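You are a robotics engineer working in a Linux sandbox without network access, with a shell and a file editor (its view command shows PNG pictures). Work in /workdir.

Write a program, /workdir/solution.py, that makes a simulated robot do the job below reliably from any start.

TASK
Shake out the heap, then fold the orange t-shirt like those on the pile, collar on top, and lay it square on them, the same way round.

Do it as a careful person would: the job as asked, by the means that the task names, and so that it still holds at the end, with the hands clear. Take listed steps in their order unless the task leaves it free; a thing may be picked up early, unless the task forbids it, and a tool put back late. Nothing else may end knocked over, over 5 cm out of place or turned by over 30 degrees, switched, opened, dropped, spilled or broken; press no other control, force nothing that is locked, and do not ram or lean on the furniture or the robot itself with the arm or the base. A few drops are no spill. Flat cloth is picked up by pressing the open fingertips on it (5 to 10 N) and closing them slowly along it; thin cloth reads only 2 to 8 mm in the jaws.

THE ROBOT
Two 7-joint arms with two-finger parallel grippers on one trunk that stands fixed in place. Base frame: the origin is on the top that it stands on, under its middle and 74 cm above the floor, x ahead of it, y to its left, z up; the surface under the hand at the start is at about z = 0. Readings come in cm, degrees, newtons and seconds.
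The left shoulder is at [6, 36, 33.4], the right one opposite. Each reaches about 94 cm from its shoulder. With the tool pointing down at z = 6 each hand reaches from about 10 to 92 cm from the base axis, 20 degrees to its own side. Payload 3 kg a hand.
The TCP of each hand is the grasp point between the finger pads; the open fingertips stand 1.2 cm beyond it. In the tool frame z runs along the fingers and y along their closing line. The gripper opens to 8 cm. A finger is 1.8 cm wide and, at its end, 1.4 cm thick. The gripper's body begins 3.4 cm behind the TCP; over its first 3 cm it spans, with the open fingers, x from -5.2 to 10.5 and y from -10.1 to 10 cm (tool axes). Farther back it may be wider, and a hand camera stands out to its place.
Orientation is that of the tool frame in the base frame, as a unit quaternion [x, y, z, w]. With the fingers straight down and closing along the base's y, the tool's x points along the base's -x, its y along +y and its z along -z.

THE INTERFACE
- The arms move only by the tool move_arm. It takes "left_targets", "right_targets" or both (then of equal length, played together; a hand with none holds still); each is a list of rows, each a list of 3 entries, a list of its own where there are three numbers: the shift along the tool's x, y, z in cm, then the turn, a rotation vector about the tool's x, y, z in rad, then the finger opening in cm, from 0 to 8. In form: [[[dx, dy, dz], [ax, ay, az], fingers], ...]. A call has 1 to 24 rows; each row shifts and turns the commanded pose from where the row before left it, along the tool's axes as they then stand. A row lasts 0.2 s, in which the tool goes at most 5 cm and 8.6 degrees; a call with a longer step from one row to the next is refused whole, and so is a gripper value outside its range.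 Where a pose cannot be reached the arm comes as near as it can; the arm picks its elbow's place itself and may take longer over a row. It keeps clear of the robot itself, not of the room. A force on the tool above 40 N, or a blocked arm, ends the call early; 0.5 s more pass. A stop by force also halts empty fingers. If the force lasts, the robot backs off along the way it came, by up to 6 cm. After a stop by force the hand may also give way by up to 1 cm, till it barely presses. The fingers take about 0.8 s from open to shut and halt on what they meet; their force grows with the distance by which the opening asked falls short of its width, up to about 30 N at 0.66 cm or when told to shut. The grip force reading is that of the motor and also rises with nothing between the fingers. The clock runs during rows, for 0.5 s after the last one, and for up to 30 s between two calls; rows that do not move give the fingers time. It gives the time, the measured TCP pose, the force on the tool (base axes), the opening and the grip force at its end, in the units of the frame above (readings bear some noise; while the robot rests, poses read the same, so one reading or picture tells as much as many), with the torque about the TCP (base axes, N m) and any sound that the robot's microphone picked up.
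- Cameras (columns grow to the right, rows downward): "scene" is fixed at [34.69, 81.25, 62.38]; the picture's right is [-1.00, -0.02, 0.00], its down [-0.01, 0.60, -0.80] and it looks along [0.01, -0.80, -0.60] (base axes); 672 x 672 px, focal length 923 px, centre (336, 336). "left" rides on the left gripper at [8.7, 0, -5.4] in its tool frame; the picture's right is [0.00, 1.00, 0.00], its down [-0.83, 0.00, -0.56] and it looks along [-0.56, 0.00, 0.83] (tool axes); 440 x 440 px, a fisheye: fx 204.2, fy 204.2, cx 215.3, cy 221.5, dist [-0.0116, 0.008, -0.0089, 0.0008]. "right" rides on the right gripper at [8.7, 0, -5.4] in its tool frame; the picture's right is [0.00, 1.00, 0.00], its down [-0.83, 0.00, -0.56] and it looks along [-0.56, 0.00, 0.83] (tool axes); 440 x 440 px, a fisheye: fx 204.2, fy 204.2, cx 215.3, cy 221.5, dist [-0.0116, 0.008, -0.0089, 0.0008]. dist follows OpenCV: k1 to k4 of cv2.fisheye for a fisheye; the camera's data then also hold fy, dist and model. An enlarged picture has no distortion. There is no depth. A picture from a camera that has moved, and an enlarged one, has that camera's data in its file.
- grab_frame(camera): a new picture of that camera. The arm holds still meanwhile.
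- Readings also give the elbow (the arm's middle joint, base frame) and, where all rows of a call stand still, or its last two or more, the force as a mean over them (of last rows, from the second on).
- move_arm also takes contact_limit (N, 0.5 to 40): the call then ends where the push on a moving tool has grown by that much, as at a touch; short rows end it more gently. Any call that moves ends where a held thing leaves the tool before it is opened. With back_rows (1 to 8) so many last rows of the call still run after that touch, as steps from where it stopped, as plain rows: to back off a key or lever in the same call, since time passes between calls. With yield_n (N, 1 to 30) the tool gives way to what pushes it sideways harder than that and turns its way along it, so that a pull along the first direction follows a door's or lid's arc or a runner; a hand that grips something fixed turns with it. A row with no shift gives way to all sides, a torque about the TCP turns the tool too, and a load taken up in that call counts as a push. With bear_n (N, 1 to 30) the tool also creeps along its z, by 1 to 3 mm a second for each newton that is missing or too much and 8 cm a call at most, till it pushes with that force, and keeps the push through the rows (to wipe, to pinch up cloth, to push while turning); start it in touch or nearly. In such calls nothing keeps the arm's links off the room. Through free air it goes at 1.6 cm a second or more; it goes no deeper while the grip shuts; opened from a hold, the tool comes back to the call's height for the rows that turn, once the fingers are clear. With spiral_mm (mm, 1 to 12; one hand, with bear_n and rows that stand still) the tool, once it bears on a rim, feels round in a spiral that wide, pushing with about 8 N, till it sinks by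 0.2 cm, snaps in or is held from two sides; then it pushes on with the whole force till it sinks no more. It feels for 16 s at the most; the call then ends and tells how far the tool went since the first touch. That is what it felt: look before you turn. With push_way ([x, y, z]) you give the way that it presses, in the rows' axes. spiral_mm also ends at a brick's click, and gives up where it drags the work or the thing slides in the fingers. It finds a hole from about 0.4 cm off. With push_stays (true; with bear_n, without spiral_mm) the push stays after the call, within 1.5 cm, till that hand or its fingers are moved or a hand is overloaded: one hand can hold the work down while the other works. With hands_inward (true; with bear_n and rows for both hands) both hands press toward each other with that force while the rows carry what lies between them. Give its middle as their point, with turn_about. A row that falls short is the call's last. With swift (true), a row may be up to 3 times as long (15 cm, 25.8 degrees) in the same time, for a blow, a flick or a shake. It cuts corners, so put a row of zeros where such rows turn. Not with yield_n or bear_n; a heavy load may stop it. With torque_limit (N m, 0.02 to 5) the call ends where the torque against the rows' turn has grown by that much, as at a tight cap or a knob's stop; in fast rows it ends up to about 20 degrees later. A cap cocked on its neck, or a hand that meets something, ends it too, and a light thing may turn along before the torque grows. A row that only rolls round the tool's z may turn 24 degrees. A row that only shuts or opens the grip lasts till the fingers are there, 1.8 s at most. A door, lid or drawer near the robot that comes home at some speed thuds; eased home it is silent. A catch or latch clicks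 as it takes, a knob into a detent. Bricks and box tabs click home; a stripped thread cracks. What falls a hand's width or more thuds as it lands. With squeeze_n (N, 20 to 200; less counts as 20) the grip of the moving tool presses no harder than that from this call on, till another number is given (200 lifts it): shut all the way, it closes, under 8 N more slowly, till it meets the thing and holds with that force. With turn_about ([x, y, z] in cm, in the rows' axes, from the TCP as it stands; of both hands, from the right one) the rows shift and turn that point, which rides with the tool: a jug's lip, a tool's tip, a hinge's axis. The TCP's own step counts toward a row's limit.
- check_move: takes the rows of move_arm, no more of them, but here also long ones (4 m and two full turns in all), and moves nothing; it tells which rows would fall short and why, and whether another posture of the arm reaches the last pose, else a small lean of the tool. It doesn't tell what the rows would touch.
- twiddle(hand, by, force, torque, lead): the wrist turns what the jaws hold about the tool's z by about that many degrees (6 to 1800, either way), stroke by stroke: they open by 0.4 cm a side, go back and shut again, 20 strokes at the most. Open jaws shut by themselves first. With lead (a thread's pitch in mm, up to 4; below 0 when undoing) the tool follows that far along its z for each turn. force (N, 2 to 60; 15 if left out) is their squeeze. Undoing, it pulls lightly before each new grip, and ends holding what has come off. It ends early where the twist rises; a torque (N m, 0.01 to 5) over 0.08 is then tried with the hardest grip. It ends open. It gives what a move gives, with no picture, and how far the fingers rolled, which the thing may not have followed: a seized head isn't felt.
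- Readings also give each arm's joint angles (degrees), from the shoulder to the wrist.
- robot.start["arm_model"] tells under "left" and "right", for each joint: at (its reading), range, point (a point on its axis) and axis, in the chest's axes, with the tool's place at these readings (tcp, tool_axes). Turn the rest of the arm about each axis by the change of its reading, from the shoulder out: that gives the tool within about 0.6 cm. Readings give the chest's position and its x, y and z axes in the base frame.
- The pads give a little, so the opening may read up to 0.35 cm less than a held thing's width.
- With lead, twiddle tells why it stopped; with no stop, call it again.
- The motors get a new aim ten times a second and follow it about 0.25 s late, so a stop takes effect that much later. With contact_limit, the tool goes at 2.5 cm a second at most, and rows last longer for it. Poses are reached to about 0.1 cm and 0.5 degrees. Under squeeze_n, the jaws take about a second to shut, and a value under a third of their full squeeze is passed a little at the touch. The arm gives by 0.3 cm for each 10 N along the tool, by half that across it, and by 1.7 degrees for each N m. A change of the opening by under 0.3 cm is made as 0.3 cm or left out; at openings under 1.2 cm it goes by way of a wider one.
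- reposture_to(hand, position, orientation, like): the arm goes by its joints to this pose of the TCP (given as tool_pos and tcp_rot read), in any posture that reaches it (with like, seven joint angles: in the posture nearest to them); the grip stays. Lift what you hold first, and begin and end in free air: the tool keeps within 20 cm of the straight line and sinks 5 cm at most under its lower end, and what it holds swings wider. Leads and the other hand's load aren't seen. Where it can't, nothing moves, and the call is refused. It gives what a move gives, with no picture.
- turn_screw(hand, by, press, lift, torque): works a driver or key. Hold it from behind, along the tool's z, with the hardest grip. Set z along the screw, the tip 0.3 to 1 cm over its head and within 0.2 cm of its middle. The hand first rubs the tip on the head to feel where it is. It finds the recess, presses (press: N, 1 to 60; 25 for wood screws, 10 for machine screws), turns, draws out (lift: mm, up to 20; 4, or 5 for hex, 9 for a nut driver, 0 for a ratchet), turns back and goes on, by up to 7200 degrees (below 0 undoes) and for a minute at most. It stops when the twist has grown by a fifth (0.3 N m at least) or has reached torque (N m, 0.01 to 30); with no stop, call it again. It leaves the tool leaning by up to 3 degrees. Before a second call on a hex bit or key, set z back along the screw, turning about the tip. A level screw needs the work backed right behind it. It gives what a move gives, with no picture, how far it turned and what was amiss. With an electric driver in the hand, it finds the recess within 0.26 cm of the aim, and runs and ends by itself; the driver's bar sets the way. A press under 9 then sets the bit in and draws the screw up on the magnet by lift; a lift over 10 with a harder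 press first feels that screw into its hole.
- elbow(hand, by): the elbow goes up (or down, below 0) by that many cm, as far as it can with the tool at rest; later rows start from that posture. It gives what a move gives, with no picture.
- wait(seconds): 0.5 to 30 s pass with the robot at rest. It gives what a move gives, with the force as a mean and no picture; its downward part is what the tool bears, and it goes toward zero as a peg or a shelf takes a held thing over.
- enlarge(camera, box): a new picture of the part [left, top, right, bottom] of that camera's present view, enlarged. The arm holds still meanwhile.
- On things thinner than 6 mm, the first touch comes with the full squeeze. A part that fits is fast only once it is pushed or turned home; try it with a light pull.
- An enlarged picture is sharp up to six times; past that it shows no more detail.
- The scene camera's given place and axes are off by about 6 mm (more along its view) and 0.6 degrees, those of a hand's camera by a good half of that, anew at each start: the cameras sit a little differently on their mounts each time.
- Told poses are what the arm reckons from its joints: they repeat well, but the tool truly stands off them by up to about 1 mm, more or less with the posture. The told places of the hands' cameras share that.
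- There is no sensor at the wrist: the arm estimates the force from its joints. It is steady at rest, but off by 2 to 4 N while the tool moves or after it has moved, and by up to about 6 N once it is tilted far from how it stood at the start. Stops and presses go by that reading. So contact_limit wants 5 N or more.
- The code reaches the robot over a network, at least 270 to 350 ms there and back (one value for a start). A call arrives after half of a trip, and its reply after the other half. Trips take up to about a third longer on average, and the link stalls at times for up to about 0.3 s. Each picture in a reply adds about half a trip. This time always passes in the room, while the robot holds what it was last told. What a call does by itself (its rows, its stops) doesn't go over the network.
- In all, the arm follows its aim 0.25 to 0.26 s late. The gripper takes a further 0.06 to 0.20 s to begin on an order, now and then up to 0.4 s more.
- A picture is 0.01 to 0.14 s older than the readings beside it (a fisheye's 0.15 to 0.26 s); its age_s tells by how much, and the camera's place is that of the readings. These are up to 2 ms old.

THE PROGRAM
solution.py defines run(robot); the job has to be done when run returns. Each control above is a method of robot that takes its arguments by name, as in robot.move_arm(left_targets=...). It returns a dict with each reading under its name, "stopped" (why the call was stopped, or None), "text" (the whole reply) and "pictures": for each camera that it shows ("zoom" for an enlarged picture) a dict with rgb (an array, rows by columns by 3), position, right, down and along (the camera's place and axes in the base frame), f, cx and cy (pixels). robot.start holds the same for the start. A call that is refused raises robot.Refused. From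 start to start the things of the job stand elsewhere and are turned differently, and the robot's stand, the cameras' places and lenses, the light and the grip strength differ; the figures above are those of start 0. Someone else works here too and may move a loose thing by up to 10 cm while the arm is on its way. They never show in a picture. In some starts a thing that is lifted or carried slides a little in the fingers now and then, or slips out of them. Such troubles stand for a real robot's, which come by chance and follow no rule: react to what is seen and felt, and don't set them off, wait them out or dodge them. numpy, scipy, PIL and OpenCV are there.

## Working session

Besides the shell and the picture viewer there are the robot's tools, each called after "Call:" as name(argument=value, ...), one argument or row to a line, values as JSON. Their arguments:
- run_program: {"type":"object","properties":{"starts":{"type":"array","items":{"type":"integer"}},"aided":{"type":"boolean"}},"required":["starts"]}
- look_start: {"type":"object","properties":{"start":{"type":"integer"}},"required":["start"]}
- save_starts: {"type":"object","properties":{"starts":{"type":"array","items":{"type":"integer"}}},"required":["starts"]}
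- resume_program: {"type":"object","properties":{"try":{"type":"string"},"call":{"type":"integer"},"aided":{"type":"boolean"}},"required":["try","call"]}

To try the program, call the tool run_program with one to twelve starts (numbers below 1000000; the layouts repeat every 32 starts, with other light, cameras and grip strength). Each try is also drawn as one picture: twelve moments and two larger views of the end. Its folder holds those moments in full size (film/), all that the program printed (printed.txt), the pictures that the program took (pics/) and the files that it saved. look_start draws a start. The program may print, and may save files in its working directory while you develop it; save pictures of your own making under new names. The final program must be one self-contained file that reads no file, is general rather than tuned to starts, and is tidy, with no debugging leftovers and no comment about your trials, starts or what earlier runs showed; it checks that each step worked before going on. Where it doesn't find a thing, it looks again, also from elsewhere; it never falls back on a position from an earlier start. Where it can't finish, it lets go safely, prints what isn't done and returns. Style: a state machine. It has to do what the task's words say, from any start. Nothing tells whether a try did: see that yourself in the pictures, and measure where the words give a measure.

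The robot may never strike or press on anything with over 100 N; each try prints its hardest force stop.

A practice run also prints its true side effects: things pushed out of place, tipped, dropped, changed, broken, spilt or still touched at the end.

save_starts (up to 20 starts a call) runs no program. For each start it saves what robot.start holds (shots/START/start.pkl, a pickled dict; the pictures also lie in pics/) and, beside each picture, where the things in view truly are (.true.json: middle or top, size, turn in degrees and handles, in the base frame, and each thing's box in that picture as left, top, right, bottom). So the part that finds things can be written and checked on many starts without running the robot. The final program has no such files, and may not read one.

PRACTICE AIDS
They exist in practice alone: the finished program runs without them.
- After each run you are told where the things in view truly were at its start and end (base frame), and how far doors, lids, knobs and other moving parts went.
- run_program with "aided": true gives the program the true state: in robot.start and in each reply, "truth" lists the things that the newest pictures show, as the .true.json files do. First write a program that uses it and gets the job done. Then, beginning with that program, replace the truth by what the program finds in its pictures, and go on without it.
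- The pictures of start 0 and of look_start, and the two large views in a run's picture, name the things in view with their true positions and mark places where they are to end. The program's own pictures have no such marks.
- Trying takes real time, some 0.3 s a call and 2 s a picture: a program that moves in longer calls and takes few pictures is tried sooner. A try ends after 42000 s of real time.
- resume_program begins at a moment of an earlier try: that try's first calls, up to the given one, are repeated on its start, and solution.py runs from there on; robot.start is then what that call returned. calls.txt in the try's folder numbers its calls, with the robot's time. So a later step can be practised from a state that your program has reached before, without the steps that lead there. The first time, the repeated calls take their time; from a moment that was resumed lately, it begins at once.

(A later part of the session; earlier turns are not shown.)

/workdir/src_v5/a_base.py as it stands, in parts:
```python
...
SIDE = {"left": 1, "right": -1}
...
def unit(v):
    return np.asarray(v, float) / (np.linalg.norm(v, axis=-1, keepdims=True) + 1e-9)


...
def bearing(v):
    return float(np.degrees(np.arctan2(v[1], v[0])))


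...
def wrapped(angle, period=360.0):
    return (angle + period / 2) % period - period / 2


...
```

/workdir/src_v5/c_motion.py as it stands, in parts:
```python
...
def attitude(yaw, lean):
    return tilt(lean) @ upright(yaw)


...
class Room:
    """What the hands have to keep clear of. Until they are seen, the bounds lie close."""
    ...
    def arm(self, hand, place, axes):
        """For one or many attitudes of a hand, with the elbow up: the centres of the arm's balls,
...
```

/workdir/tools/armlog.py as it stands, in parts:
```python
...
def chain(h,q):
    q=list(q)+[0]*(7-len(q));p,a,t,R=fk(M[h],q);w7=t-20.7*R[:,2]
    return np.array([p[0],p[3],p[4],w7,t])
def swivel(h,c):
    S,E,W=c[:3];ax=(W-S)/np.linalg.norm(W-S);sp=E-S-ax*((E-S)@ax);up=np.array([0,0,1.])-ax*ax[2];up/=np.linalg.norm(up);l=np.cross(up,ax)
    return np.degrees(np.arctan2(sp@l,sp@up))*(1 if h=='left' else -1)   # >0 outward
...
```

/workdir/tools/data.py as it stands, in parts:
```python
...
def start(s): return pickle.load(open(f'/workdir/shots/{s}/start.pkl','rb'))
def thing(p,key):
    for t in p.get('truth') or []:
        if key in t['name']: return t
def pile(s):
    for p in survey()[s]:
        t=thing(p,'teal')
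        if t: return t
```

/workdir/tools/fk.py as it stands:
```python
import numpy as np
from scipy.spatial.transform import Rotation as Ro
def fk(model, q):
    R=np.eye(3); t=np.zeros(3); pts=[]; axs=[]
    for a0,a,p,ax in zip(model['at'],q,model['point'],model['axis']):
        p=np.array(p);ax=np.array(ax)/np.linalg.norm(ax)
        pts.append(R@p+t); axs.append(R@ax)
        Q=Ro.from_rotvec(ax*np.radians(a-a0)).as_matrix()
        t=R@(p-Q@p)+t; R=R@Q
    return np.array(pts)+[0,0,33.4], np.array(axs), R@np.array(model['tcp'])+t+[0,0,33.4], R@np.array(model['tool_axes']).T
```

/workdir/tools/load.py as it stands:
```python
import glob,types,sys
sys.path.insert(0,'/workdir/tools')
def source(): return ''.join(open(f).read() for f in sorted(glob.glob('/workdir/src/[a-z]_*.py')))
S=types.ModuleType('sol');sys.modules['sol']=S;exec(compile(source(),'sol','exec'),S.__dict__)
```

```bash
cd /workdir/tools; cat > t_joint.py <<'EOF'
import glob,pickle,numpy as np
from load import S
from fk import fk
from scipy.spatial.transform import Rotation as Rot
np.set_printoptions(precision=1,suppress=True,linewidth=220)
rows=[]
for f in sorted(glob.glob('/workdir/runs/02[1-6]_*/state*.pkl')):
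    try: d=pickle.load(open(f,'rb'))
    except Exception as e: continue
    r=d['readings'];sh=d['room']['shoulders']
    for h in S.HANDS:
        rows.append((f,h,np.array(r[h+'_tool_pos']),Rot.from_quat(r[h+'_tcp_rot']).as_matrix(),np.array(r[h+'_joint angles']),np.array(r[h+'_elbow']),sh[h]))
pickle.dump(rows,open('/tmp/joints.pkl','wb'));print(len(rows))
M=pickle.load(open('/workdir/shots/0/start.pkl','rb'))
for h in S.HANDS:
    print(h);
    for k,v in M['arm_model'][h].items(): print('  ',k,np.array(v).tolist())
print(M['text'][:1500] if 'text' in M else M.keys())
EOF
python3 t_joint.py
```

```text
2014
left
   at [9.64, -56.63, -22.99, 165.94, -20.4, 69.69, 3.81]
   range [[-164.0, 164.0], [-99.0, 99.0], [-164.0, 164.0], [6.0, 174.0], [-164.0, 164.0], [-33.0, 179.0], [-209.0, 119.0]]
   point [[6.0, 36.0, 0.0], [6.0, 36.0, 0.0], [-20.02, 40.42, 17.39], [-15.36, 42.9, 23.73], [23.45, 43.17, 17.67], [23.45, 43.17, 17.67], [32.23, 42.59, 6.97]]
   axis [[0.0, 0.0, -1.0], [0.1675, 0.9859, 0.0], [0.8233, -0.1399, -0.5501], [-0.0576, 0.9436, -0.3261], [-0.9358, 0.0628, 0.3468], [0.0672, 0.9977, 0.0008], [-0.0004, -0.0008, 1.0]]
   slides [False, False, False, False, False, False, False]
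   tcp [32.23, 42.6, -3.03]
   tool_axes [[-1.0, 0.0008, -0.0004], [0.0008, 1.0, 0.0008], [0.0004, 0.0008, -1.0]]
right
   at [-1.99, 27.52, 54.13, 98.66, -24.13, 66.35, 59.06]
   range [[-164.0, 164.0], [-99.0, 99.0], [-164.0, 164.0], [6.0, 174.0], [-164.0, 164.0], [-33.0, 179.0], [-209.0, 119.0]]
   point [[6.0, -36.0, 0.0], [6.0, -36.0, 0.0], [20.59, -36.51, 28.03], [25.11, -29.97, 25.79], [47.67, 1.03, 17.28], [47.67, 1.03, 17.28], [52.2, 8.57, 6.58]]
   axis [[0.0, 0.0, 1.0], [0.0347, 0.9994, 0.0], [0.4618, -0.016, 0.8868], [-0.6979, 0.6106, 0.3744], [0.4717, 0.7852, -0.4012], [-0.8572, 0.5149, 0.0], [0.0, -0.0001, -1.0]]
   slides [False, False, False, False, False, False, False]
   tcp [52.2, 8.57, -3.42]
   tool_axes [[-1.0, 0.001, 0.0], [0.001, 1.0, -0.0001], [0.0, -0.0001, -1.0]]
time_s: 0.0
left_tool_pos: [32.27, 42.58, 30.36]
left_tcp_rot: [0.001, 1.0, 0.0, 0.0]
left_contact_force: [0.0, 0.0, 0.0]
left_moment: [0.0, 0.0, 0.0]
left_finger_gap: 7.99
left_gripper_force: 0.0
left_joint angles: [9.6, -56.6, -23.0, 165.9, -20.4, 69.7, 3.8]
left_elbow: [-15.29, 42.88, 57.11]
right_tool_pos: [52.18, 8.54, 29.98]
right_tcp_rot: [0.001, 1.0, 0.0, 0.0]
right_contact_force: [0.0, 0.0, 0.0]
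right_moment: [0.0, 0.0, 0.0]
right_finger_gap: 7.99
right_gripper_force: 0.0
right_joint angles: [-2.0, 27.5, 54.1, 98.7, -24.1, 66.3, 59.1]
right_elbow: [25.1, -30.01, 59.18]
chest position: [-0.02, -0.0, 33.4]
chest axes: [[1.0, -0.0004, 0.0], [0.0004, 1.0, 0.0], [0.0, 0.0, 1.0]]
```

```bash
cd /workdir/tools; cat > t_joint2.py <<'EOF'
import glob,pickle,numpy as np
from load import S
from armlog import swivel,chain
np.set_printoptions(precision=1,suppress=True,linewidth=220)
rows=pickle.load(open('/tmp/joints.pkl','rb'))
out=[]
for f,h,p,R,J,E,sh in rows:
    room=S.Room({h:sh})
    balls,stretch,bend=room.arm(h,p,R)
    wrist=p-20.7*R[:,2];off=S.unit(balls[-1]-wrist)
    loc=R.T@off
    tw_new=-S.SIDE[h]*np.degrees(np.arctan2(loc[1],loc[0]))*-1
    up=-R[:,2];lean=S.unit(up[:2])*np.degrees(np.arccos(min(1,up[2])))
    turn=S.attitude(0,lean).T@R;yaw=-S.bearing(turn[:,0])
    o=(wrist-sh)[:2];tw_old=S.SIDE[h]*(yaw-S.bearing(o))
    sw=swivel(h,chain(h,J))
    out.append((S.wrapped(tw_old-J[6]),S.wrapped(tw_new-J[6]),J[6],J[5],bend,J[4],J[2],sw,np.linalg.norm(lean),p[2],stretch,J[3]))
    if abs(out[-1][0])>35 and '026' in f: print(f[14:],h[0],p,'lean',lean,'J',J,'old %.0f new %.0f bend %.0f sw %.0f'%(out[-1][0],out[-1][1],bend,sw))
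o=np.array(out)
for name,m in (('all',o[:,9]>-1),('low',o[:,9]<20),('low lean>15',(o[:,9]<20)&(o[:,8]>15))):
    print(name,m.sum(),'old',np.percentile(abs(o[m,0]),[50,90,97,100]),'new',np.percentile(abs(o[m,1]),[50,90,97,100]),'swivel',np.percentile(o[m,7],[0,3,10,50,90,97,100]))
EOF
python3 t_joint2.py
```

```text
026_start384/state37.pkl l [60.8 18.8  2.1] lean [-30.2  -5. ] J [  28.3   38.   -15.8  116.8 -107.5    4.1  104.8] old -102 new -42 bend -7 sw -10
026_start384/state39.pkl l [59.2 18.4 11.7] lean [-30.   -5.3] J [ 30.4  21.1 -17.2 130.8 -79.3   6.8  73.9] old -69 new -13 bend 4 sw -6
026_start386/state32.pkl r [ 32.4 -12.    1.8] lean [15.1 -0.2] J [  82.1   24.3  -34.6  149.6   53.    31.8 -182. ] old 39 new 21 bend 21 sw -14
026_start386/state70.pkl r [54.4 -7.1  3.1] lean [  9.9 -24.8] J [ 21.3  34.5   5.9 119.8  46.9  32.8  25.4] old 37 new 3 bend 31 sw 3
026_start386/state81.pkl r [31.4 -8.5 12.6] lean [ 14.9 -30.2] J [  42.8   -2.3   -2.3  158.7   68.7   35.2 -160. ] old 51 new 8 bend 27 sw 0
026_start386/state91.pkl r [38.2 -6.8  3.5] lean [ 19.9 -40.2] J [ -9.6  31.   39.2 142.   63.7  29.2  43. ] old 58 new 1 bend 34 sw 20
026_start386/state93.pkl r [39.1 -8.8 12.6] lean [ 20.  -40.1] J [-14.1  10.8  40.9 146.7  61.1  44.3  52. ] old 46 new 3 bend 41 sw 7
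026_start387/state62.pkl r [34.6 -7.6 12.6] lean [ 25.3 -25. ] J [ 26.6   5.2   7.9 148.2  50.2  46.9  30.8] old 35 new 4 bend 42 sw 1
026_start389/state63.pkl r [ 27.7 -10.5  12.5] lean [ 24.7 -25.1] J [ 37.1  -4.6   1.3 161.3  56.4  43.5  27.7] old 40 new 6 bend 37 sw -0
026_start391/state76.pkl r [32.6 -5.8 12.6] lean [ 19.6 -29.8] J [ 32.4   2.5   7.6 152.4  63.8  39.9 -54.9] old 47 new 7 bend 32 sw 0
026_start393/state69.pkl r [29.2 11.2  9.8] lean [-48.9   4.4] J [133.8  42.6 -59.5 134.7 -36.8  22.6 118.9] old -36 new 15 bend 39 sw -36
026_start394/state64.pkl r [27.2 -5.  12.7] lean [ 20.3 -29.6] J [ 24.9  -2.1  22.8 158.3  71.4  37.9 -55.4] old 53 new 9 bend 28 sw -1
026_start394/state76.pkl r [ 30.4 -45.9   8.6] lean [-14.8 -15. ] J [ -86.6  -21.6   72.1  173.6   89.2   38.4 -208.2] old 60 new 19 bend 14 sw -21
026_start394/state78.pkl r [ 30.6 -46.    9. ] lean [-14.8 -15. ] J [ -88.3  -27.1   74.6  173.7   89.9   43.7 -207.1] old 59 new 19 bend 14 sw -26
026_start394/state80.pkl r [ 30.7 -46.1   9.4] lean [-14.8 -15. ] J [ -89.3  -31.7   75.9  173.7   90.2   48.2 -206.1] old 58 new 20 bend 15 sw -31
026_start394/state82.pkl r [ 30.8 -46.5  10.5] lean [-14.4 -15.4] J [ -91.   -42.5   77.4  173.8   90.    59.2 -204.3] old 55 new 21 bend 17 sw -41
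026_start394/state86.pkl r [ 33.3 -44.4  30.6] lean [ 16.  -15.4] J [ -88.8  -60.6   54.9  147.9   39.1  102.4 -100. ] old 40 new 39 bend 82 sw -58
026_start395/state59.pkl l [44.6 12.5 11.3] lean [-20. -20.] J [ 64.5  10.8 -28.2 145.2 -49.8  30.7  81.4] old -38 new -3 bend 29 sw -5
026_start395/state59.pkl r [ 44.7 -13.1  11.5] lean [-20.3  10.1] J [  1.8   8.8  28.  147.7 -65.4  25.   89.7] old -50 new -14 bend 17 sw 4
026_start395/state66.pkl l [44.4 12.1  2. ] lean [-14.9  -4.7] J [ 57.6  28.3 -27.8 145.1 -43.8  -0.8  78.7] old -40 new 4 bend 6 sw -13
026_start400/state63.pkl r [29.1  4.7 12.9] lean [  9.9 -19.7] J [ 36.    7.8  24.2 147.   49.2  20.2 -14. ] old 38 new 6 bend 19 sw 3
026_start413/state50.pkl l [44.7 12.8 11. ] lean [-20.  -19.6] J [ 18.9  10.5  16.4 144.2 -59.5  35.9  87.2] old -44 new -9 bend 28 sw 3
026_start413/state50.pkl r [ 44.9 -12.9  11.1] lean [-20.   14.6] J [ 21.7   9.2  10.8 146.1 -60.2  28.7  87.1] old -46 new -10 bend 22 sw 2
026_start413/state63.pkl l [43.3 10.6 10.4] lean [-54.8  -5.2] J [  35.4   11.3    7.9  150.4 -118.2   45.7  -26.1] old -101 new -9 bend 18 sw 2
026_start413/state63.pkl r [ 45.1 -10.7  11.5] lean [-15.1  -0.2] J [-43.9  31.9  71.1 144.1 -79.3  35.6  91.6] old -55 new -35 bend 10 sw 30
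all 2014 old [  6.7  23.2  41.5 166.7] new [ 4.4 13.8 21.4 52.8] swivel [-58.3 -18.4 -12.6   0.1  14.5  21.4  68.6]
low 768 old [ 14.3  37.8  57.6 166.7] new [ 5.1 18.5 27.4 52.8] swivel [-41.3 -19.   -8.    0.3  14.7  24.   68.6]
low lean>15 398 old [ 21.7  46.8  70.6 166.7] new [ 4.4 16.  26.8 41.8] swivel [-41.3 -19.7  -9.5  -0.1  12.3  20.6  42.6]
```

```bash
cd /workdir; cat tools/rows.py tools/final.py; python3 tools/final.py 026 s=13 per=3
```

```text
# rows.py RUN [starts...] : one row of plan views (zoom pics) per start -> viz/a.png
import sys,glob,re,pickle,numpy as np,cv2
sys.path.insert(0,'/workdir/tools')
from geo import *
run=sys.argv[1]; starts=[int(a) for a in sys.argv[2:] if a.isdigit()]
opt=dict(a.split('=') for a in sys.argv[2:] if '=' in a)
s=float(opt.get('s',3.2)); tags=opt.get('tags','').split(',') if 'tags' in opt else None
x0,x1,y0,y1=[int(v) for v in opt.get('box','5,75,-35,50').split(',')]
z=float(opt.get('z',0.6)); per=int(opt.get('per',7))
dirs=sorted(glob.glob(f'/workdir/runs/{run}_start*'),key=lambda d:int(d.split('start')[1]))
rows=[]
for d in dirs:
    st=int(d.split('start')[1])
    if starts and st not in starts: continue
    try: P=pickle.load(open(d+'/pics.pkl','rb'))
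    except Exception: continue
    ims=[]
    for k,p in enumerate(P):
        last=k+1==len(P) or P[k+1]['call']!=p['call']+1
        if not (p['zoom'] or (last and p['tag']!='survey' and opt.get('all'))): continue
        if tags and p['tag'] not in tags: continue
        im=grid(top(p,z,x0,x1,y0,y1,s),x0,x1,y0,y1,s) if opt.get('grid','1')=='1' else top(p,z,x0,x1,y0,y1,s)
        cv2.putText(im,f"{st} {p['tag']}@{p['call']}",(3,im.shape[0]-6),0,0.5,(255,255,255),1)
        ims.append(im)
    ims=ims[int(opt.get('skip',0)):][:int(opt.get('n',99))]
    if opt.get('flow'): rows+=ims
    elif ims: rows.append(ims[-per:] if opt.get('tail') else ims[:per])
if opt.get('flow'): rows=[rows[i:i+per] for i in range(0,len(rows),per)]
n=max(map(len,rows)); blank=np.zeros_like(rows[0][0])
out=np.vstack([np.hstack(r+[blank]*(n-len(r))) for r in rows])
cv2.imwrite('/workdir/viz/a.png',out[...,::-1]);print(out.shape)
# final.py RUN.. : last look at the pile, redrawn from above, with the pile's true outline (white), +-2.5 (grey) and true corners
import sys,glob,pickle,numpy as np,cv2
sys.path.insert(0,'/workdir/tools')
from geo import *
opt=dict(a.split('=') for a in sys.argv[1:] if '=' in a); s=float(opt.get('s',14)); per=int(opt.get('per',4)); z=float(opt.get('z',6.0))
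ims=[]
for run in [a for a in sys.argv[1:] if '=' not in a]:
  for d in sorted(glob.glob(f'/workdir/runs/{run}*'),key=lambda d:int(d.split('start')[1])):
    try: P=[p for p in pickle.load(open(d+'/pics.pkl','rb')) if p['tag'] in('check','adjust') and p['cam']=='right']
    except Exception: continue
    P=[p for p in P if p['zoom']] or P
    for p in (P if opt.get('all') else P[-1:]):
        import data
        st=int(d.split('start')[1]); T=data.thing(p,'teal') or data.pile(st%32); O=data.thing(p,'orange')
        c=np.array(T['centre'][:2]); a=np.radians(T['yaw']+90); f=np.array([np.cos(a),np.sin(a)]); l=np.array([-f[1],f[0]])
        u=16-np.arange(int(32*s))/s; v=15-np.arange(int(30*s))/s; U,V=np.meshgrid(u,v,indexing='ij')
        X=c+U[...,None]*f+V[...,None]*l
        uu,vv=project(p,np.dstack([X,np.full_like(U,z)])); im=cv2.remap(p['rgb'],uu.astype('f4'),vv.astype('f4'),cv2.INTER_LINEAR)
        px=lambda a,b:(int((15-b)*s),int((16-a)*s))
        for g,col in((0,(255,255,255)),(2.5,(140,140,140)),(-2.5,(140,140,140))):
            cv2.rectangle(im,px(11.45+g,9.45+g),px(-11.45-g,-9.45-g),col,1)
        if O:
            for k,q in enumerate(O['own_corners']+[O['neck']]):
                r=np.array(q[:2])-c; cv2.circle(im,px(r@f,r@l),3,(0,255,255),-1); cv2.putText(im,'HHSSN'[k]+'%.1f'%q[2],px(r@f,r@l),0,.4,(0,255,255),1)
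        cv2.putText(im,d.split('/')[-1]+f"@{p['call']}"+(f" top {O['top_z']}" if O else ''),(3,im.shape[0]-6),0,.5,(255,255,0),1); ims.append(im)
while len(ims)>per and len(ims)%per: ims.append(0*ims[0])
out=np.vstack([np.hstack(ims[i:i+per]) for i in range(0,len(ims),per)])
cv2.imwrite('/workdir/viz/a.png',out[...,::-1]);print(out.shape)
(832, 1170, 3)
```

View /workdir/viz/a.png

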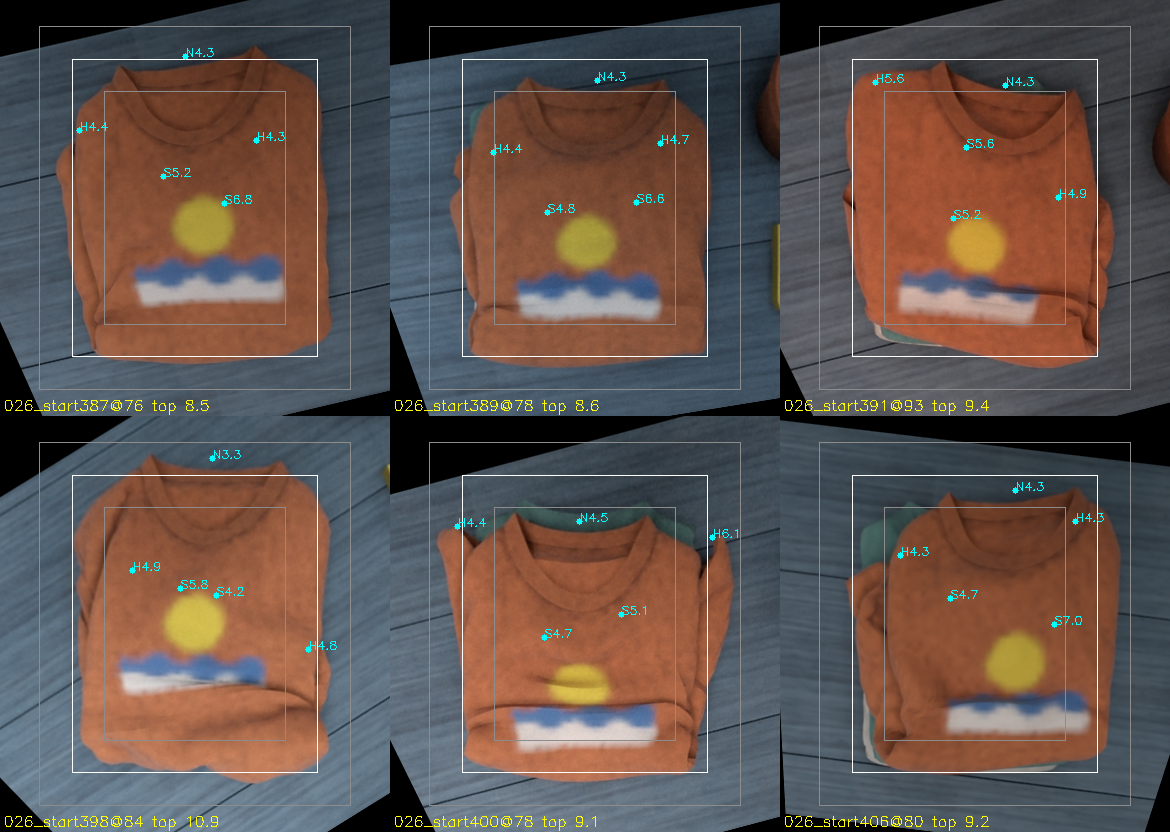

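```bash
cd /workdir; python3 tools/rows.py 026 387 389 391 398 400 406 s=5.2 box=12,68,-22,38 tags=inspect_sides,inspect_packet per=4 grid=0 tail=1
```

```text
(1746, 1248, 3)
```

View /workdir/viz/a.png

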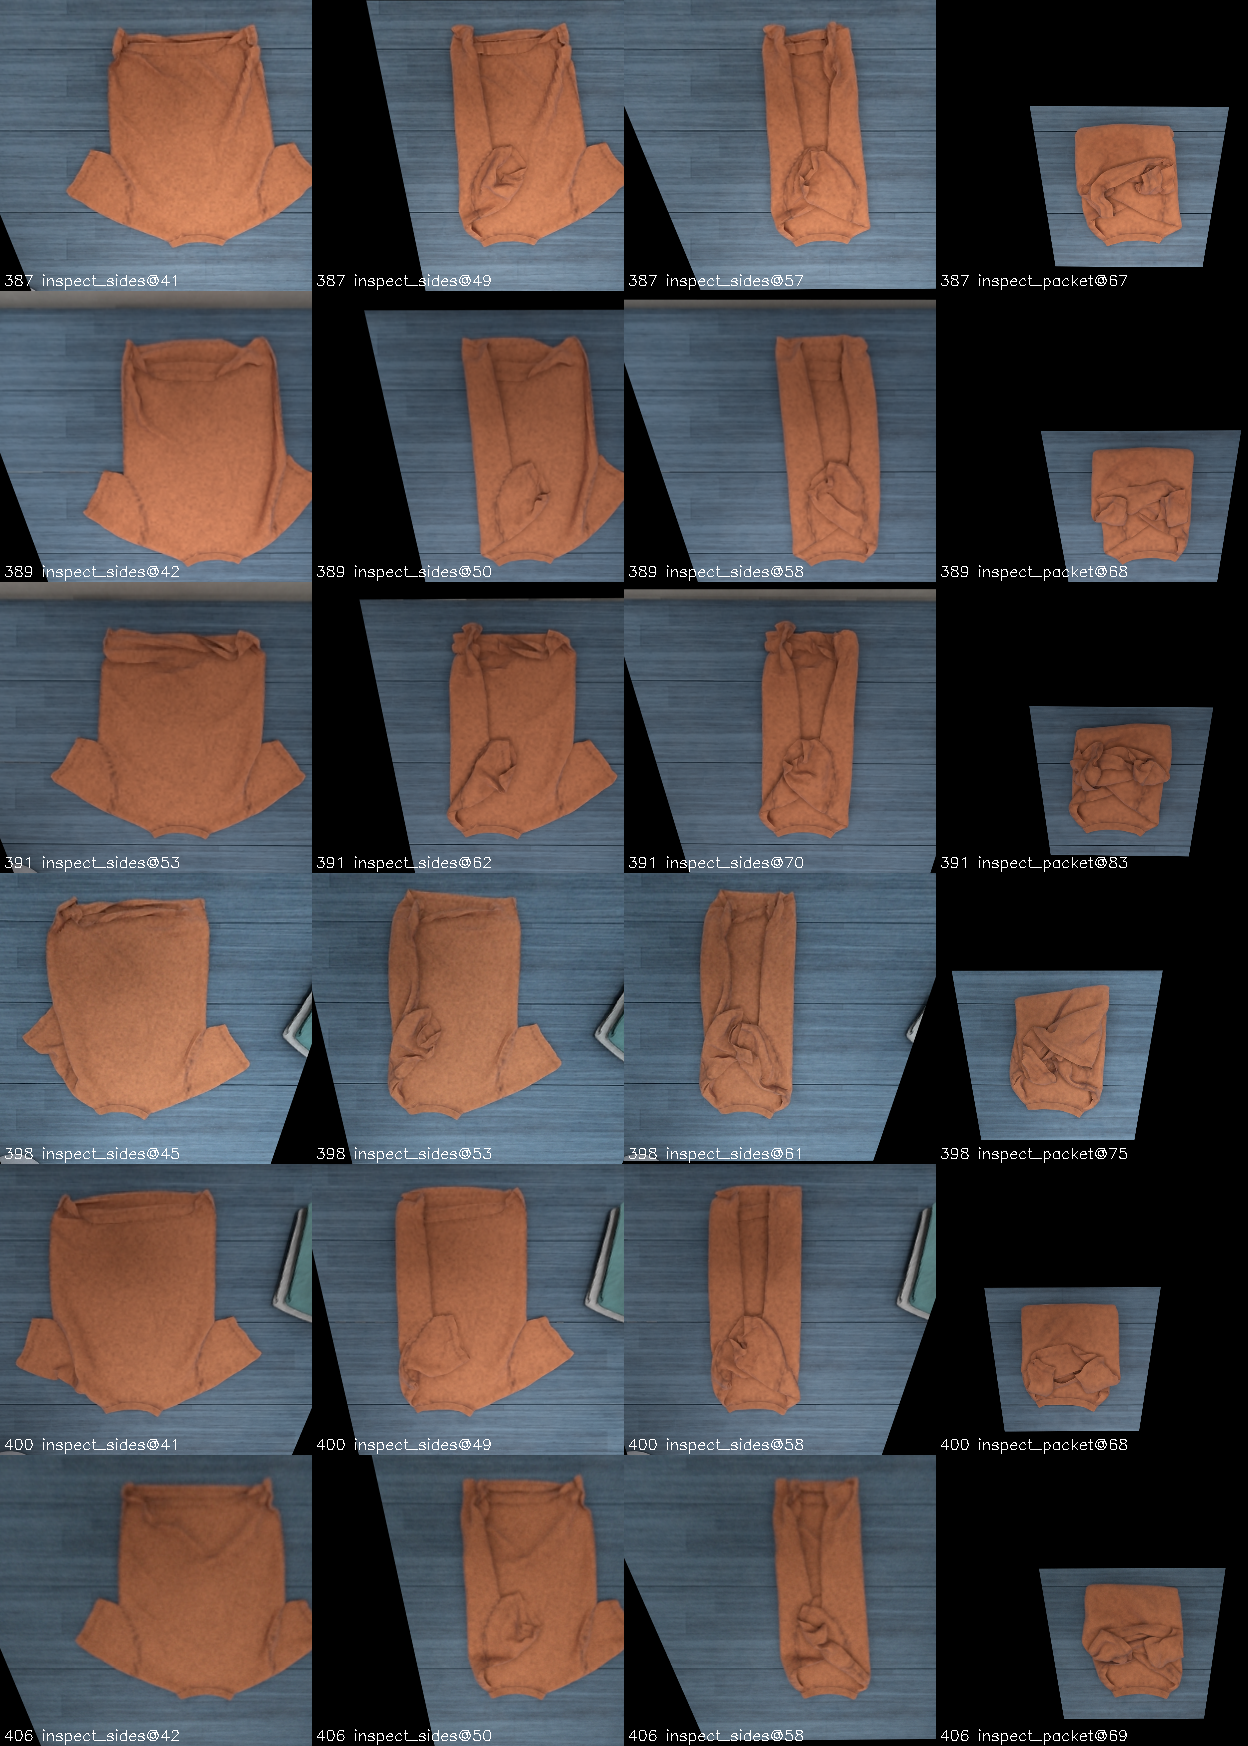

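```bash
cd /workdir; python3 tools/rows.py 026 386 393 394 395 413 s=5.2 box=4,62,-26,36 tags=inspect_sides,inspect_packet per=4 grid=1; grep -h "spread\|TROUBLE" runs/026_start{393,394,395,413}/notes.txt | cut -c1-220
```

```text
(1505, 1288, 3)
   spread Spread(top=([8.2, 0. ]), down=([1., 0.]), length=43.0, collar_shows=False)
   spread Spread(top=([15.4, -2.8]), down=([ 1., -0.]), length=38.90, collar_shows=True)
   TROUBLE a pinch came up empty
   spread Spread(top=([15.6, -2.6]), down=([ 1., -0.]), length=38.59, collar_shows=True)
   TROUBLE a hand did not get to its place
   spread Spread(top=([15.8, -2.2]), down=([ 1., -0.]), length=38.39, collar_shows=True)
   TROUBLE the left hand has no room for its next move
   spread Spread(top=([15.8, -2.2]), down=([ 1., -0.]), length=38.40, collar_shows=True)
   TROUBLE the left hand has no room for its next move
   spread Spread(top=([15.8, -2.2]), down=([ 1., -0.]), length=38.37, collar_shows=True)
   spread Spread(top=([10.4,  3.1]), down=([1., 0.]), length=43.0, collar_shows=False)
   spread Spread(top=([13.6,  4.1]), down=([ 1., -0.]), length=39.74, collar_shows=True)
   spread Spread(top=([13.7,  4. ]), down=([ 1., -0.]), length=40.57, collar_shows=True)
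   spread Spread(top=([13.8,  4.1]), down=([ 1., -0.]), length=40.43, collar_shows=True)
   TROUBLE a hand did not get to its place
   TROUBLE a hand did not get to its place
   TROUBLE a hand did not get to its place
   TROUBLE a hand did not get to its place
   TROUBLE a hand did not get to its place
   TROUBLE a pinch came up empty
   spread Spread(top=([4.7, 0. ]), down=([1., 0.]), length=43.0, collar_shows=False)
   spread Spread(top=([11.5, -0.9]), down=([1., 0.]), length=37.84, collar_shows=True)
   TROUBLE a pinch came up empty
   spread Spread(top=([11.6, -0.6]), down=([1., 0.]), length=37.73, collar_shows=True)
   TROUBLE stopped in row 19 (right hand): the force on the tool passed its limit at 49 N (the readings are from after the stop) (hand on the other arm); the commanded pose is now the measured one
   spread Spread(top=([11.6, -0.5]), down=([ 1., -0.]), length=37.74, collar_shows=True)
   TROUBLE stopped in row 18 (left hand): the force on the tool passed its limit at 56 N (the readings are from after the stop) (hand on the other arm); the commanded pose is now the measured one
   spread Spread(top=([11.6, -0.5]), down=([ 1., -0.]), length=37.74, collar_shows=True)
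   spread Spread(top=([11.7, -0.6]), down=([1., 0.]), length=37.54, collar_shows=True)
   spread Spread(top=([11.7, -0.7]), down=([ 1., -0.]), length=37.41, collar_shows=True)
   spread Spread(top=([5.1, 0. ]), down=([1., 0.]), length=43.0, collar_shows=False)
   spread Spread(top=([16.2,  3.3]), down=([1. , 0.1]), length=33.58, collar_shows=False)
   spread Spread(top=([7.1, 0. ]), down=([1., 0.]), length=43.0, collar_shows=False)
   spread Spread(top=([28.2,  2.5]), down=([ 1. , -0.1]), length=22.02, collar_shows=False)
```

View /workdir/viz/a.png

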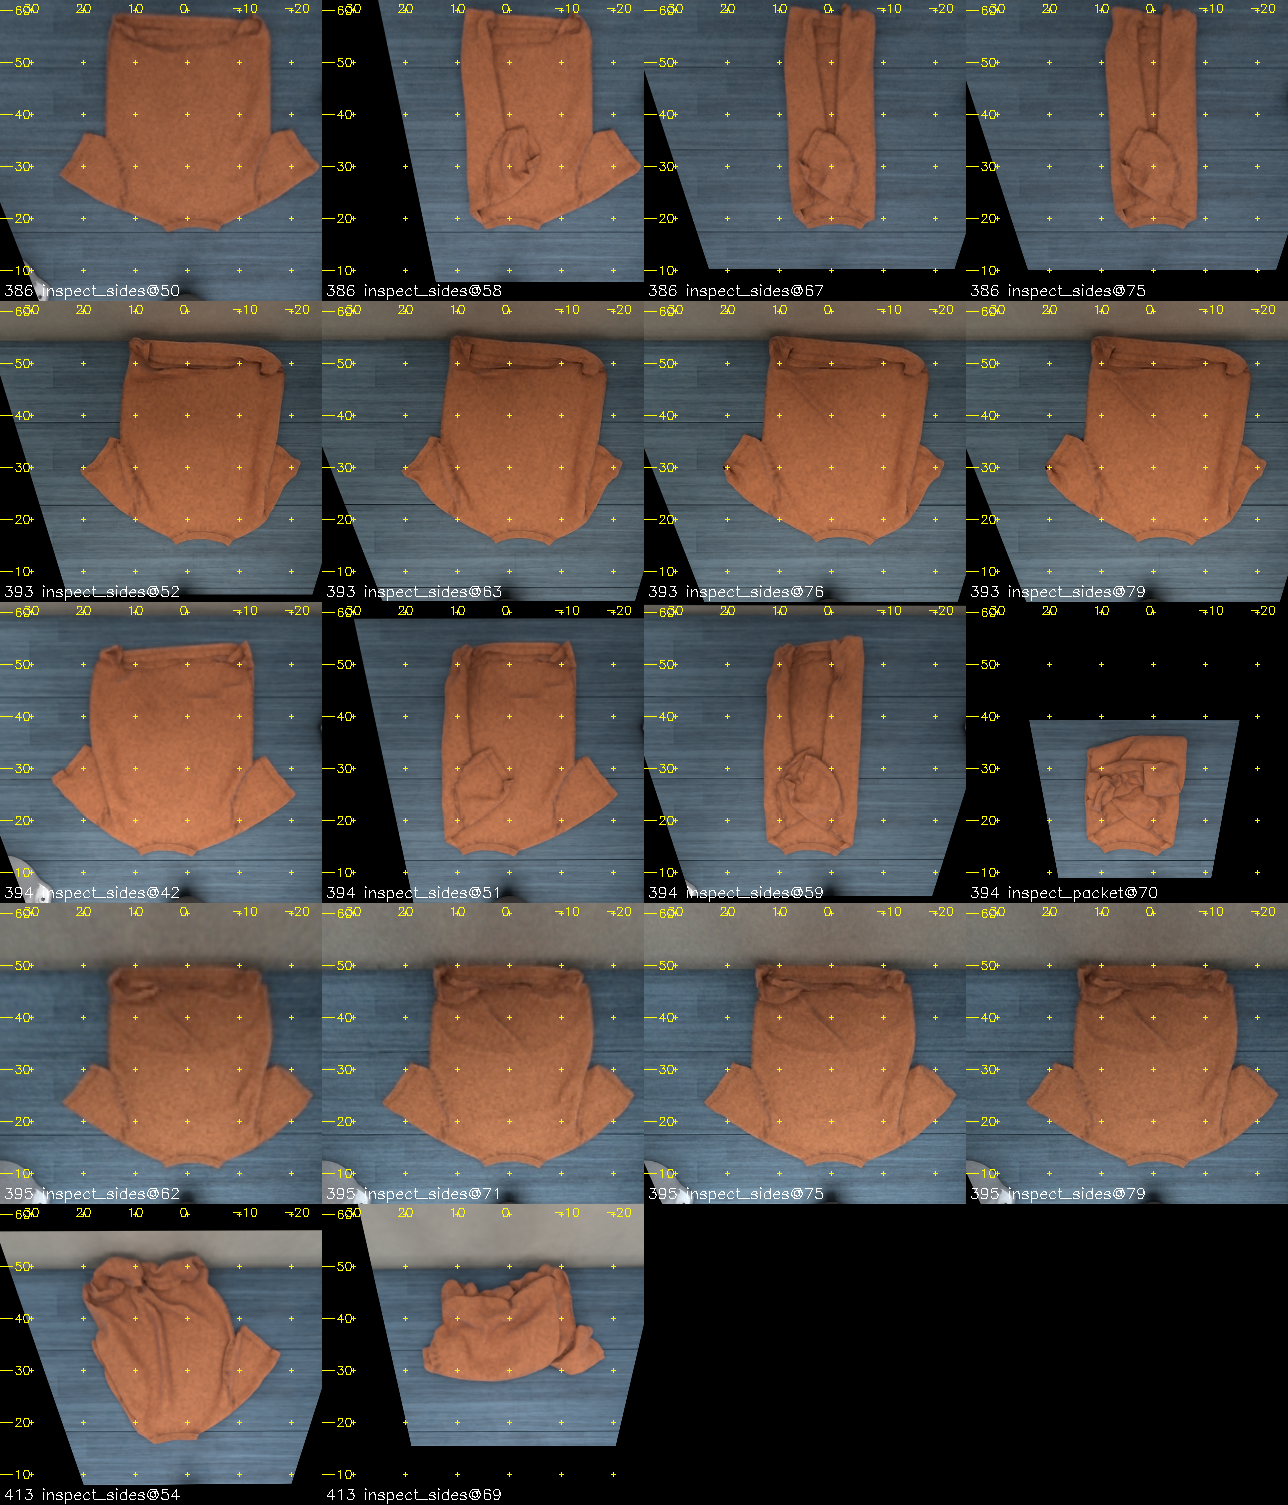

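```bash
cd /workdir/tools; cat > t_corners.py <<'EOF'
import glob,pickle,sys,numpy as np,data
np.set_printoptions(precision=1,suppress=True,linewidth=220)
for d in sorted(glob.glob(f'/workdir/runs/{sys.argv[1]}_start*')):
    try: P=[p for p in pickle.load(open(d+'/pics.pkl','rb')) if p['zoom'] and p['tag'] in('inspect_sides','inspect_packet','check')]
    except Exception: continue
    if not any(p['tag']=='inspect_packet' for p in P): continue
    print(d[-8:])
    for p in P:
        O=data.thing(p,'orange')
        if not O: continue
        n=np.array(O['neck']);C=np.array(O['own_corners'])
        f=np.array([1.,0])
        if p['tag']=='check':
            T=data.thing(p,'teal') or data.pile(int(d.split('start')[1])%32);a=np.radians(T['yaw']+90);f=-np.array([np.cos(a),np.sin(a)])
        l=np.array([-f[1],f[0]])
        print('  %-15s'%p['tag'],p['call'],'neck',n,*[np.r_[(c-n)[:2]@f,(c-n)[:2]@l,c[2]] for c in C],'top',O['top_z'])
EOF
python3 t_corners.py 026; python3 pinches.py 026 fold_hem stack | cut -c1-200
```

```text
start386
  inspect_sides   50 neck [18.2 -1.   0.4] [39.2 13.1  1.1] [ 39.5 -11.3   2.8] [ 10.7 -23.6   0.8] [ 9.2 24.2  0.5] top 2.8
  inspect_sides   58 neck [18.5 -0.6  0.2] [39.4  4.7  1.4] [ 39.4 -11.6   2.9] [ 10.4 -24.    0.8] [11.2 -2.9  2.2] top 3.9
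  inspect_sides   67 neck [18.6 -0.8  0.2] [39.6  4.4  1.2] [40.6 -1.2  1.9] [9.9 4.8 2.6] [11.  -1.6  1.3] top 3.9
  inspect_sides   75 neck [18.6 -0.8  0.2] [39.9  4.4  1.3] [40.5 -0.9  1.8] [10.   4.9  2.6] [11.1 -1.6  1.3] top 3.9
  inspect_packet  88 neck [19.4 -1.3  0.2] [14.   3.4  3.5] [14.1  0.2  4.4] [9.6 6.7 1.6] [11.  -1.3  1.1] top 5.9
  inspect_packet  98 neck [21.3  0.5  0.2] [10.8  2.7  4. ] [13.2  1.2  4.6] [9.2 7.7 1.8] [11.  -0.6  1.1] top 5.9
  inspect_packet  109 neck [21.3  0.5  0.2] [10.5  2.9  3.1] [13.1  1.4  4.4] [9.1 7.8 1.8] [11.1 -0.5  1.1] top 5.8
start387
  inspect_sides   41 neck [21.3  0.2  0.3] [40.3 13.9  1.2] [41.4 -9.5  1.2] [ 12.1 -22.3   1. ] [ 8.9 24.6  0.4] top 3.0
  inspect_sides   49 neck [21.5  0.4  0.2] [40.2  7.1  0.6] [41.4 -9.5  1.1] [ 11.9 -22.4   1. ] [12.4 -0.1  2.2] top 3.8
  inspect_sides   57 neck [21.6  0.2  0.2] [40.1  7.3  0.7] [40.4 -1.1  3.3] [10.3  2.9  3.8] [12.4 -0.4  1.4] top 4.7
  inspect_packet  67 neck [21.7  0.3  0.2] [5.5 3.1 3.9] [12.3 -2.3  6.7] [9.5 4.1 1.5] [12.2 -0.4  1.2] top 6.8
  check           76 neck [ 63.9 -38.3   4.3] [ 5.7 -8.1  4.4] [6.4 5.5 4.3] [ 9.2 -1.7  5.2] [11.3  3.   6.8] top 8.5
start389
  inspect_sides   42 neck [15.8 -2.9  0.2] [41.4 15.1  1.4] [42.9 -8.8  0.7] [ 14.1 -20.8   0.4] [ 8.5 24.2  0.7] top 2.7
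  inspect_sides   50 neck [15.8 -2.8  0.2] [41.3  7.6  0.4] [43.  -8.9  0.7] [ 14.1 -20.9   0.4] [12.  -3.1  3. ] top 3.0
  inspect_sides   58 neck [15.9 -2.8  0.2] [41.2  7.3  0.4] [41.8 -0.9  1.7] [12.8  4.2  2.3] [11.7 -0.9  1.8] top 3.6
  inspect_packet  68 neck [16.2 -2.7  0.2] [10.8  5.   4. ] [11.6 -2.8  6.1] [12.6  4.3  1.8] [11.8 -0.9  1.5] top 6.1
  check           78 neck [ 46.9 -46.6   4.3] [ 5.5 -8.   4.4] [4.8 4.8 4.7] [10.1 -3.9  4.8] [9.3 3.  6.6] top 8.6
start391
  inspect_sides   53 neck [19.4  3.4  0.2] [39.3 13.5  1.3] [ 37.5 -10.2   1.7] [ 10.5 -22.5   0.8] [ 9.8 24.3  0.6] top 2.9
  inspect_sides   62 neck [19.4  3.5  0.2] [40.   2.9  1.5] [ 37.6 -10.    1.8] [ 10.5 -22.6   0.8] [10.1 -1.4  2.9] top 4.5
  inspect_sides   70 neck [19.5  3.3  0.2] [40.1  2.8  1.5] [37.4 -6.9  1.2] [12.1  2.7  3.1] [ 9.8 -0.7  1.8] top 4.5
  inspect_packet  83 neck [20.1  3.9  0.2] [16.   2.4  4.5] [11.9 -4.4  4.7] [11.9  2.3  1.3] [ 9.6 -1.2  1.5] top 6.7
  check           93 neck [ 50.9 -38.7   4.3] [ -0.2 -10.    5.6] [8.7 4.  4.9] [10.3 -4.   5.2] [ 4.8 -3.   5.6] top 9.4
start394
  inspect_sides   42 neck [14.   4.1  0.2] [38.7  9.   2. ] [ 39.  -13.8   2.1] [ 10.3 -23.4   0.1] [13.  21.4  0.8] top 3.0
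  inspect_sides   51 neck [14.   4.1  0.2] [38.7  2.   1.8] [ 39.1 -13.8   2.1] [ 10.3 -23.4   0.1] [12.6 -2.7  2.1] top 4.1
  inspect_sides   59 neck [14.   4.1  0.2] [38.9  1.9  1.8] [39.4 -4.8  1.1] [12.   3.8  2.4] [12.6 -1.7  1.1] top 4.1
  inspect_packet  70 neck [14.3  4.5  0.2] [14.4  2.2  4.8] [15.9 -3.3  4.6] [11.9  3.4  1.5] [12.4 -2.2  0.9] top 6.4
start398
  inspect_sides   45 neck [21.5 15.2  0.2] [40.6  8.3  2.2] [ 41.9 -15.2   0.6] [  8.6 -24.2   0.2] [13.5 18.2  0.2] top 3.4
  inspect_sides   53 neck [21.5 15.1  0.2] [39.4  1.9  1.2] [ 42.1 -15.1   0.7] [  8.8 -24.1   0.2] [12.8  1.1  2.1] top 3.8
  inspect_sides   61 neck [21.6 15.   0.2] [39.2  1.9  1.1] [41.5 -6.1  3.4] [11.3 -1.3  4.2] [12.5  0.6  1.4] top 4.6
  inspect_packet  75 neck [22.2 15.7  0.2] [ 5.3 -0.4  4.5] [ 8.  -5.5  2.3] [10.3 -1.8  3.4] [12.4  0.   1.3] top 7.1
  check           84 neck [ 51.1 -37.3   3.3] [ 8.7 -6.1  4.9] [14.7  7.4  4.8] [10.5  0.3  4.2] [10.  -2.5  5.8] top 10.9
start400
  inspect_sides   41 neck [21.1 12.4  0.2] [40.7 11.9  1.2] [ 41.5 -13.2   1.5] [ 10.1 -23.7   0.1] [ 8.  21.2  0.5] top 2.9
  inspect_sides   49 neck [21.1 12.4  0.2] [40.8  4.3  0.4] [ 41.9 -12.8   1.4] [ 10.1 -23.7   0.1] [ 9.6 -3.6  1.6] top 3.7
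  inspect_sides   58 neck [21.2 12.2  0.2] [41.1  4.2  0.4] [41.5 -1.8  1.5] [10.8  2.3  3. ] [ 9.4 -3.4  1.6] top 3.7
  inspect_packet  68 neck [22.  12.6  0.2] [6.8 2.9 4.1] [ 6.2 -2.2  4.6] [9.9 2.7 1.9] [ 9.  -3.7  1.2] top 5.3
  check           78 neck [ 56.8 -27.8   4.5] [ 0.3 -9.3  4.4] [ 1.2 10.3  6.1] [ 8.9 -2.7  4.7] [7.1 3.2 5.1] top 9.1
start406
  inspect_sides   42 neck [22.1 -2.   0.2] [38.6 13.7  1.5] [ 40.2 -10.5   2. ] [  9.8 -22.9   0.7] [ 9.4 24.2  0.5] top 2.6
  inspect_sides   50 neck [22.2 -1.8  0.2] [38.9  5.7  2. ] [ 40.5 -10.5   2.1] [  9.7 -23.1   0.7] [12.1 -3.1  2.1] top 4.2
  inspect_sides   58 neck [22.2 -1.8  0.2] [38.9  5.7  2. ] [39.3  0.7  0.9] [12.6  0.4  3.5] [12.  -2.   1.8] top 4.5
  inspect_packet  69 neck [22.3 -1.8  0.2] [8.2 1.6 4.5] [ 9.1 -0.8  5. ] [11.4  0.6  2.5] [11.8 -2.   1.4] top 6.1
  check           80 neck [ 65.8 -41.1   4.3] [ 5.1 -8.8  4.3] [2.4 4.6 4.3] [ 8.4 -5.   4.7] [10.4  3.1  7. ] top 9.2
fold_hem    L 026_start386  79 ( 55.3,  6.7,2.5) drift 1.1 @-128 along  -9 across -14 gap 0.30 
fold_hem    L 026_start391  74 ( 55.9,  9.2,2.0) drift 1.1 @ -45 along  -7 across  -8 gap 0.25 
fold_hem    L 026_start387  60 ( 58.7,  9.7,1.7) drift 1.0 @-131 along  -7 across  -8 gap 0.41 
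fold_hem    L 026_start389  61 ( 54.4,  6.9,1.6) drift 0.9 @-115 along  -9 across  -4 gap 0.23 
fold_hem    L 026_start406  61 ( 59.7,  7.0,1.5) drift 1.0 @-106 along -10 across  -2 gap 0.27 
fold_hem    L 026_start386  70 ( 53.9,  7.0,2.1) drift 1.1 @-132 along  -7 across   0 gap 0.24 
fold_hem    L 026_start400  61 ( 60.7, 19.0,1.8) drift 1.2 @ -74 along -13 across   8 gap 0.28 
fold_hem    L 026_start398  65 ( 61.3, 19.8,1.7) drift 1.1 @ -66 along -11 across  10 gap 0.25 
fold_hem    L 026_start394  62 ( 50.2,  9.6,2.1) drift 0.9 @ -60 along -12 across  18 gap 0.61 
fold_hem    R 026_start386  70 ( 54.4, -7.1,3.1) drift 1.2 @  61 along -17 across -20 gap 0.00 
fold_hem    R 026_start406  61 ( 60.5, -5.1,1.9) drift 1.0 @  74 along -15 across -20 gap 0.46 
fold_hem    R 026_start387  60 ( 59.6, -3.7,1.8) drift 1.2 @  74 along -15 across -20 gap 0.27 
fold_hem    R 026_start389  61 ( 55.2, -7.3,1.8) drift 1.0 @  63 along -14 across -17 gap 0.30 
fold_hem    R 026_start386  79 ( 55.5, -6.4,2.1) drift 1.0 @  44 along  -7 across   7 gap 0.51 
fold_hem    R 026_start394  62 ( 49.5, -4.4,2.0) drift 1.1 @ 132 along  -4 across  11 gap 0.25 
fold_hem    R 026_start391  74 ( 55.2, -5.3,2.1) drift 1.0 @ 129 along  -9 across  13 gap 0.30 
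fold_hem    R 026_start398  65 ( 61.1,  7.0,1.7) drift 1.0 @ 130 along  -8 across  13 gap 0.15 
fold_hem    R 026_start400  61 ( 60.6,  6.0,2.0) drift 1.2 @ 113 along -10 across  15 gap 0.50 
stack       L 026_start400  71 ( 36.7, 19.8,2.0) drift 2.8 @-178 along -11 across -19 gap 0.80 
stack       L 026_start398  78 ( 41.5, 21.1,2.2) drift 2.6 @ 177 along -10 across  -6 gap 0.38 
stack       L 026_start391  86 ( 37.4,  9.2,2.2) drift 2.6 @ 173 along  -9 across  -1 gap 0.35 
stack       L 026_start389  71 ( 33.1,  6.1,2.0) drift 2.5 @-176 along -10 across  -0 gap 0.83 
stack       L 026_start387  70 ( 38.9,  9.4,2.0) drift 2.6 @-172 along  -9 across   0 gap 0.76 
stack       L 026_start406  72 ( 37.7,  7.8,1.9) drift 2.7 @-172 along -10 across   1 gap 0.49 
stack       L 026_start386  91 ( 34.6,  8.6,1.9) drift 2.8 @-170 along -10 across   2 gap 0.42 
stack       L 026_start386 101 ( 35.9, 11.8,2.0) drift 2.6 @-162 along  -9 across   3 gap 0.33 
stack       L 026_start394  73 ( 32.8, 10.5,2.1) drift 2.5 @ 174 along -11 across   4 gap 0.29 
stack       R 026_start391  86 ( 35.3, -5.0,2.2) drift 2.7 @ 169 along -10 across  -2 gap 0.90 
stack       R 026_start398  78 ( 40.5,  7.0,1.9) drift 2.6 @ 173 along -10 across   4 gap 0.78 
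stack       R 026_start387  70 ( 40.7, -5.5,2.1) drift 2.7 @-173 along -10 across   6 gap 0.64 
stack       R 026_start389  71 ( 34.0, -9.0,2.2) drift 2.8 @ 179 along -15 across  19 gap 0.74 
stack       R 026_start406  72 ( 39.9, -6.9,2.3) drift 2.5 @-177 along -14 across  21 gap 0.65 
stack       R 026_start394  73 ( 31.8, -5.0,3.6) drift 2.8 @ 169 along -18 across  21 gap 0.58 
stack       R 026_start386 101 ( 40.8, -2.1,3.1) drift 2.6 @-165 along  -9 across  23 gap 0.00 
stack       R 026_start400  71 ( 36.6,  4.5,2.0) drift 2.6 @ 177 along -16 across  24 gap 0.75 
stack       R 026_start386  91 ( 38.2, -6.8,3.5) drift 2.8 @-177 along -16 across  41 gap 0.00 
```

```bash
cd /workdir; python3 tools/rows.py 026 386 387 389 391 394 398 400 406 s=13 box=11,45,-14,20 tags=inspect_packet per=4 grid=0 flow=1 z=1.5
```

```text
(1326, 1768, 3)
```

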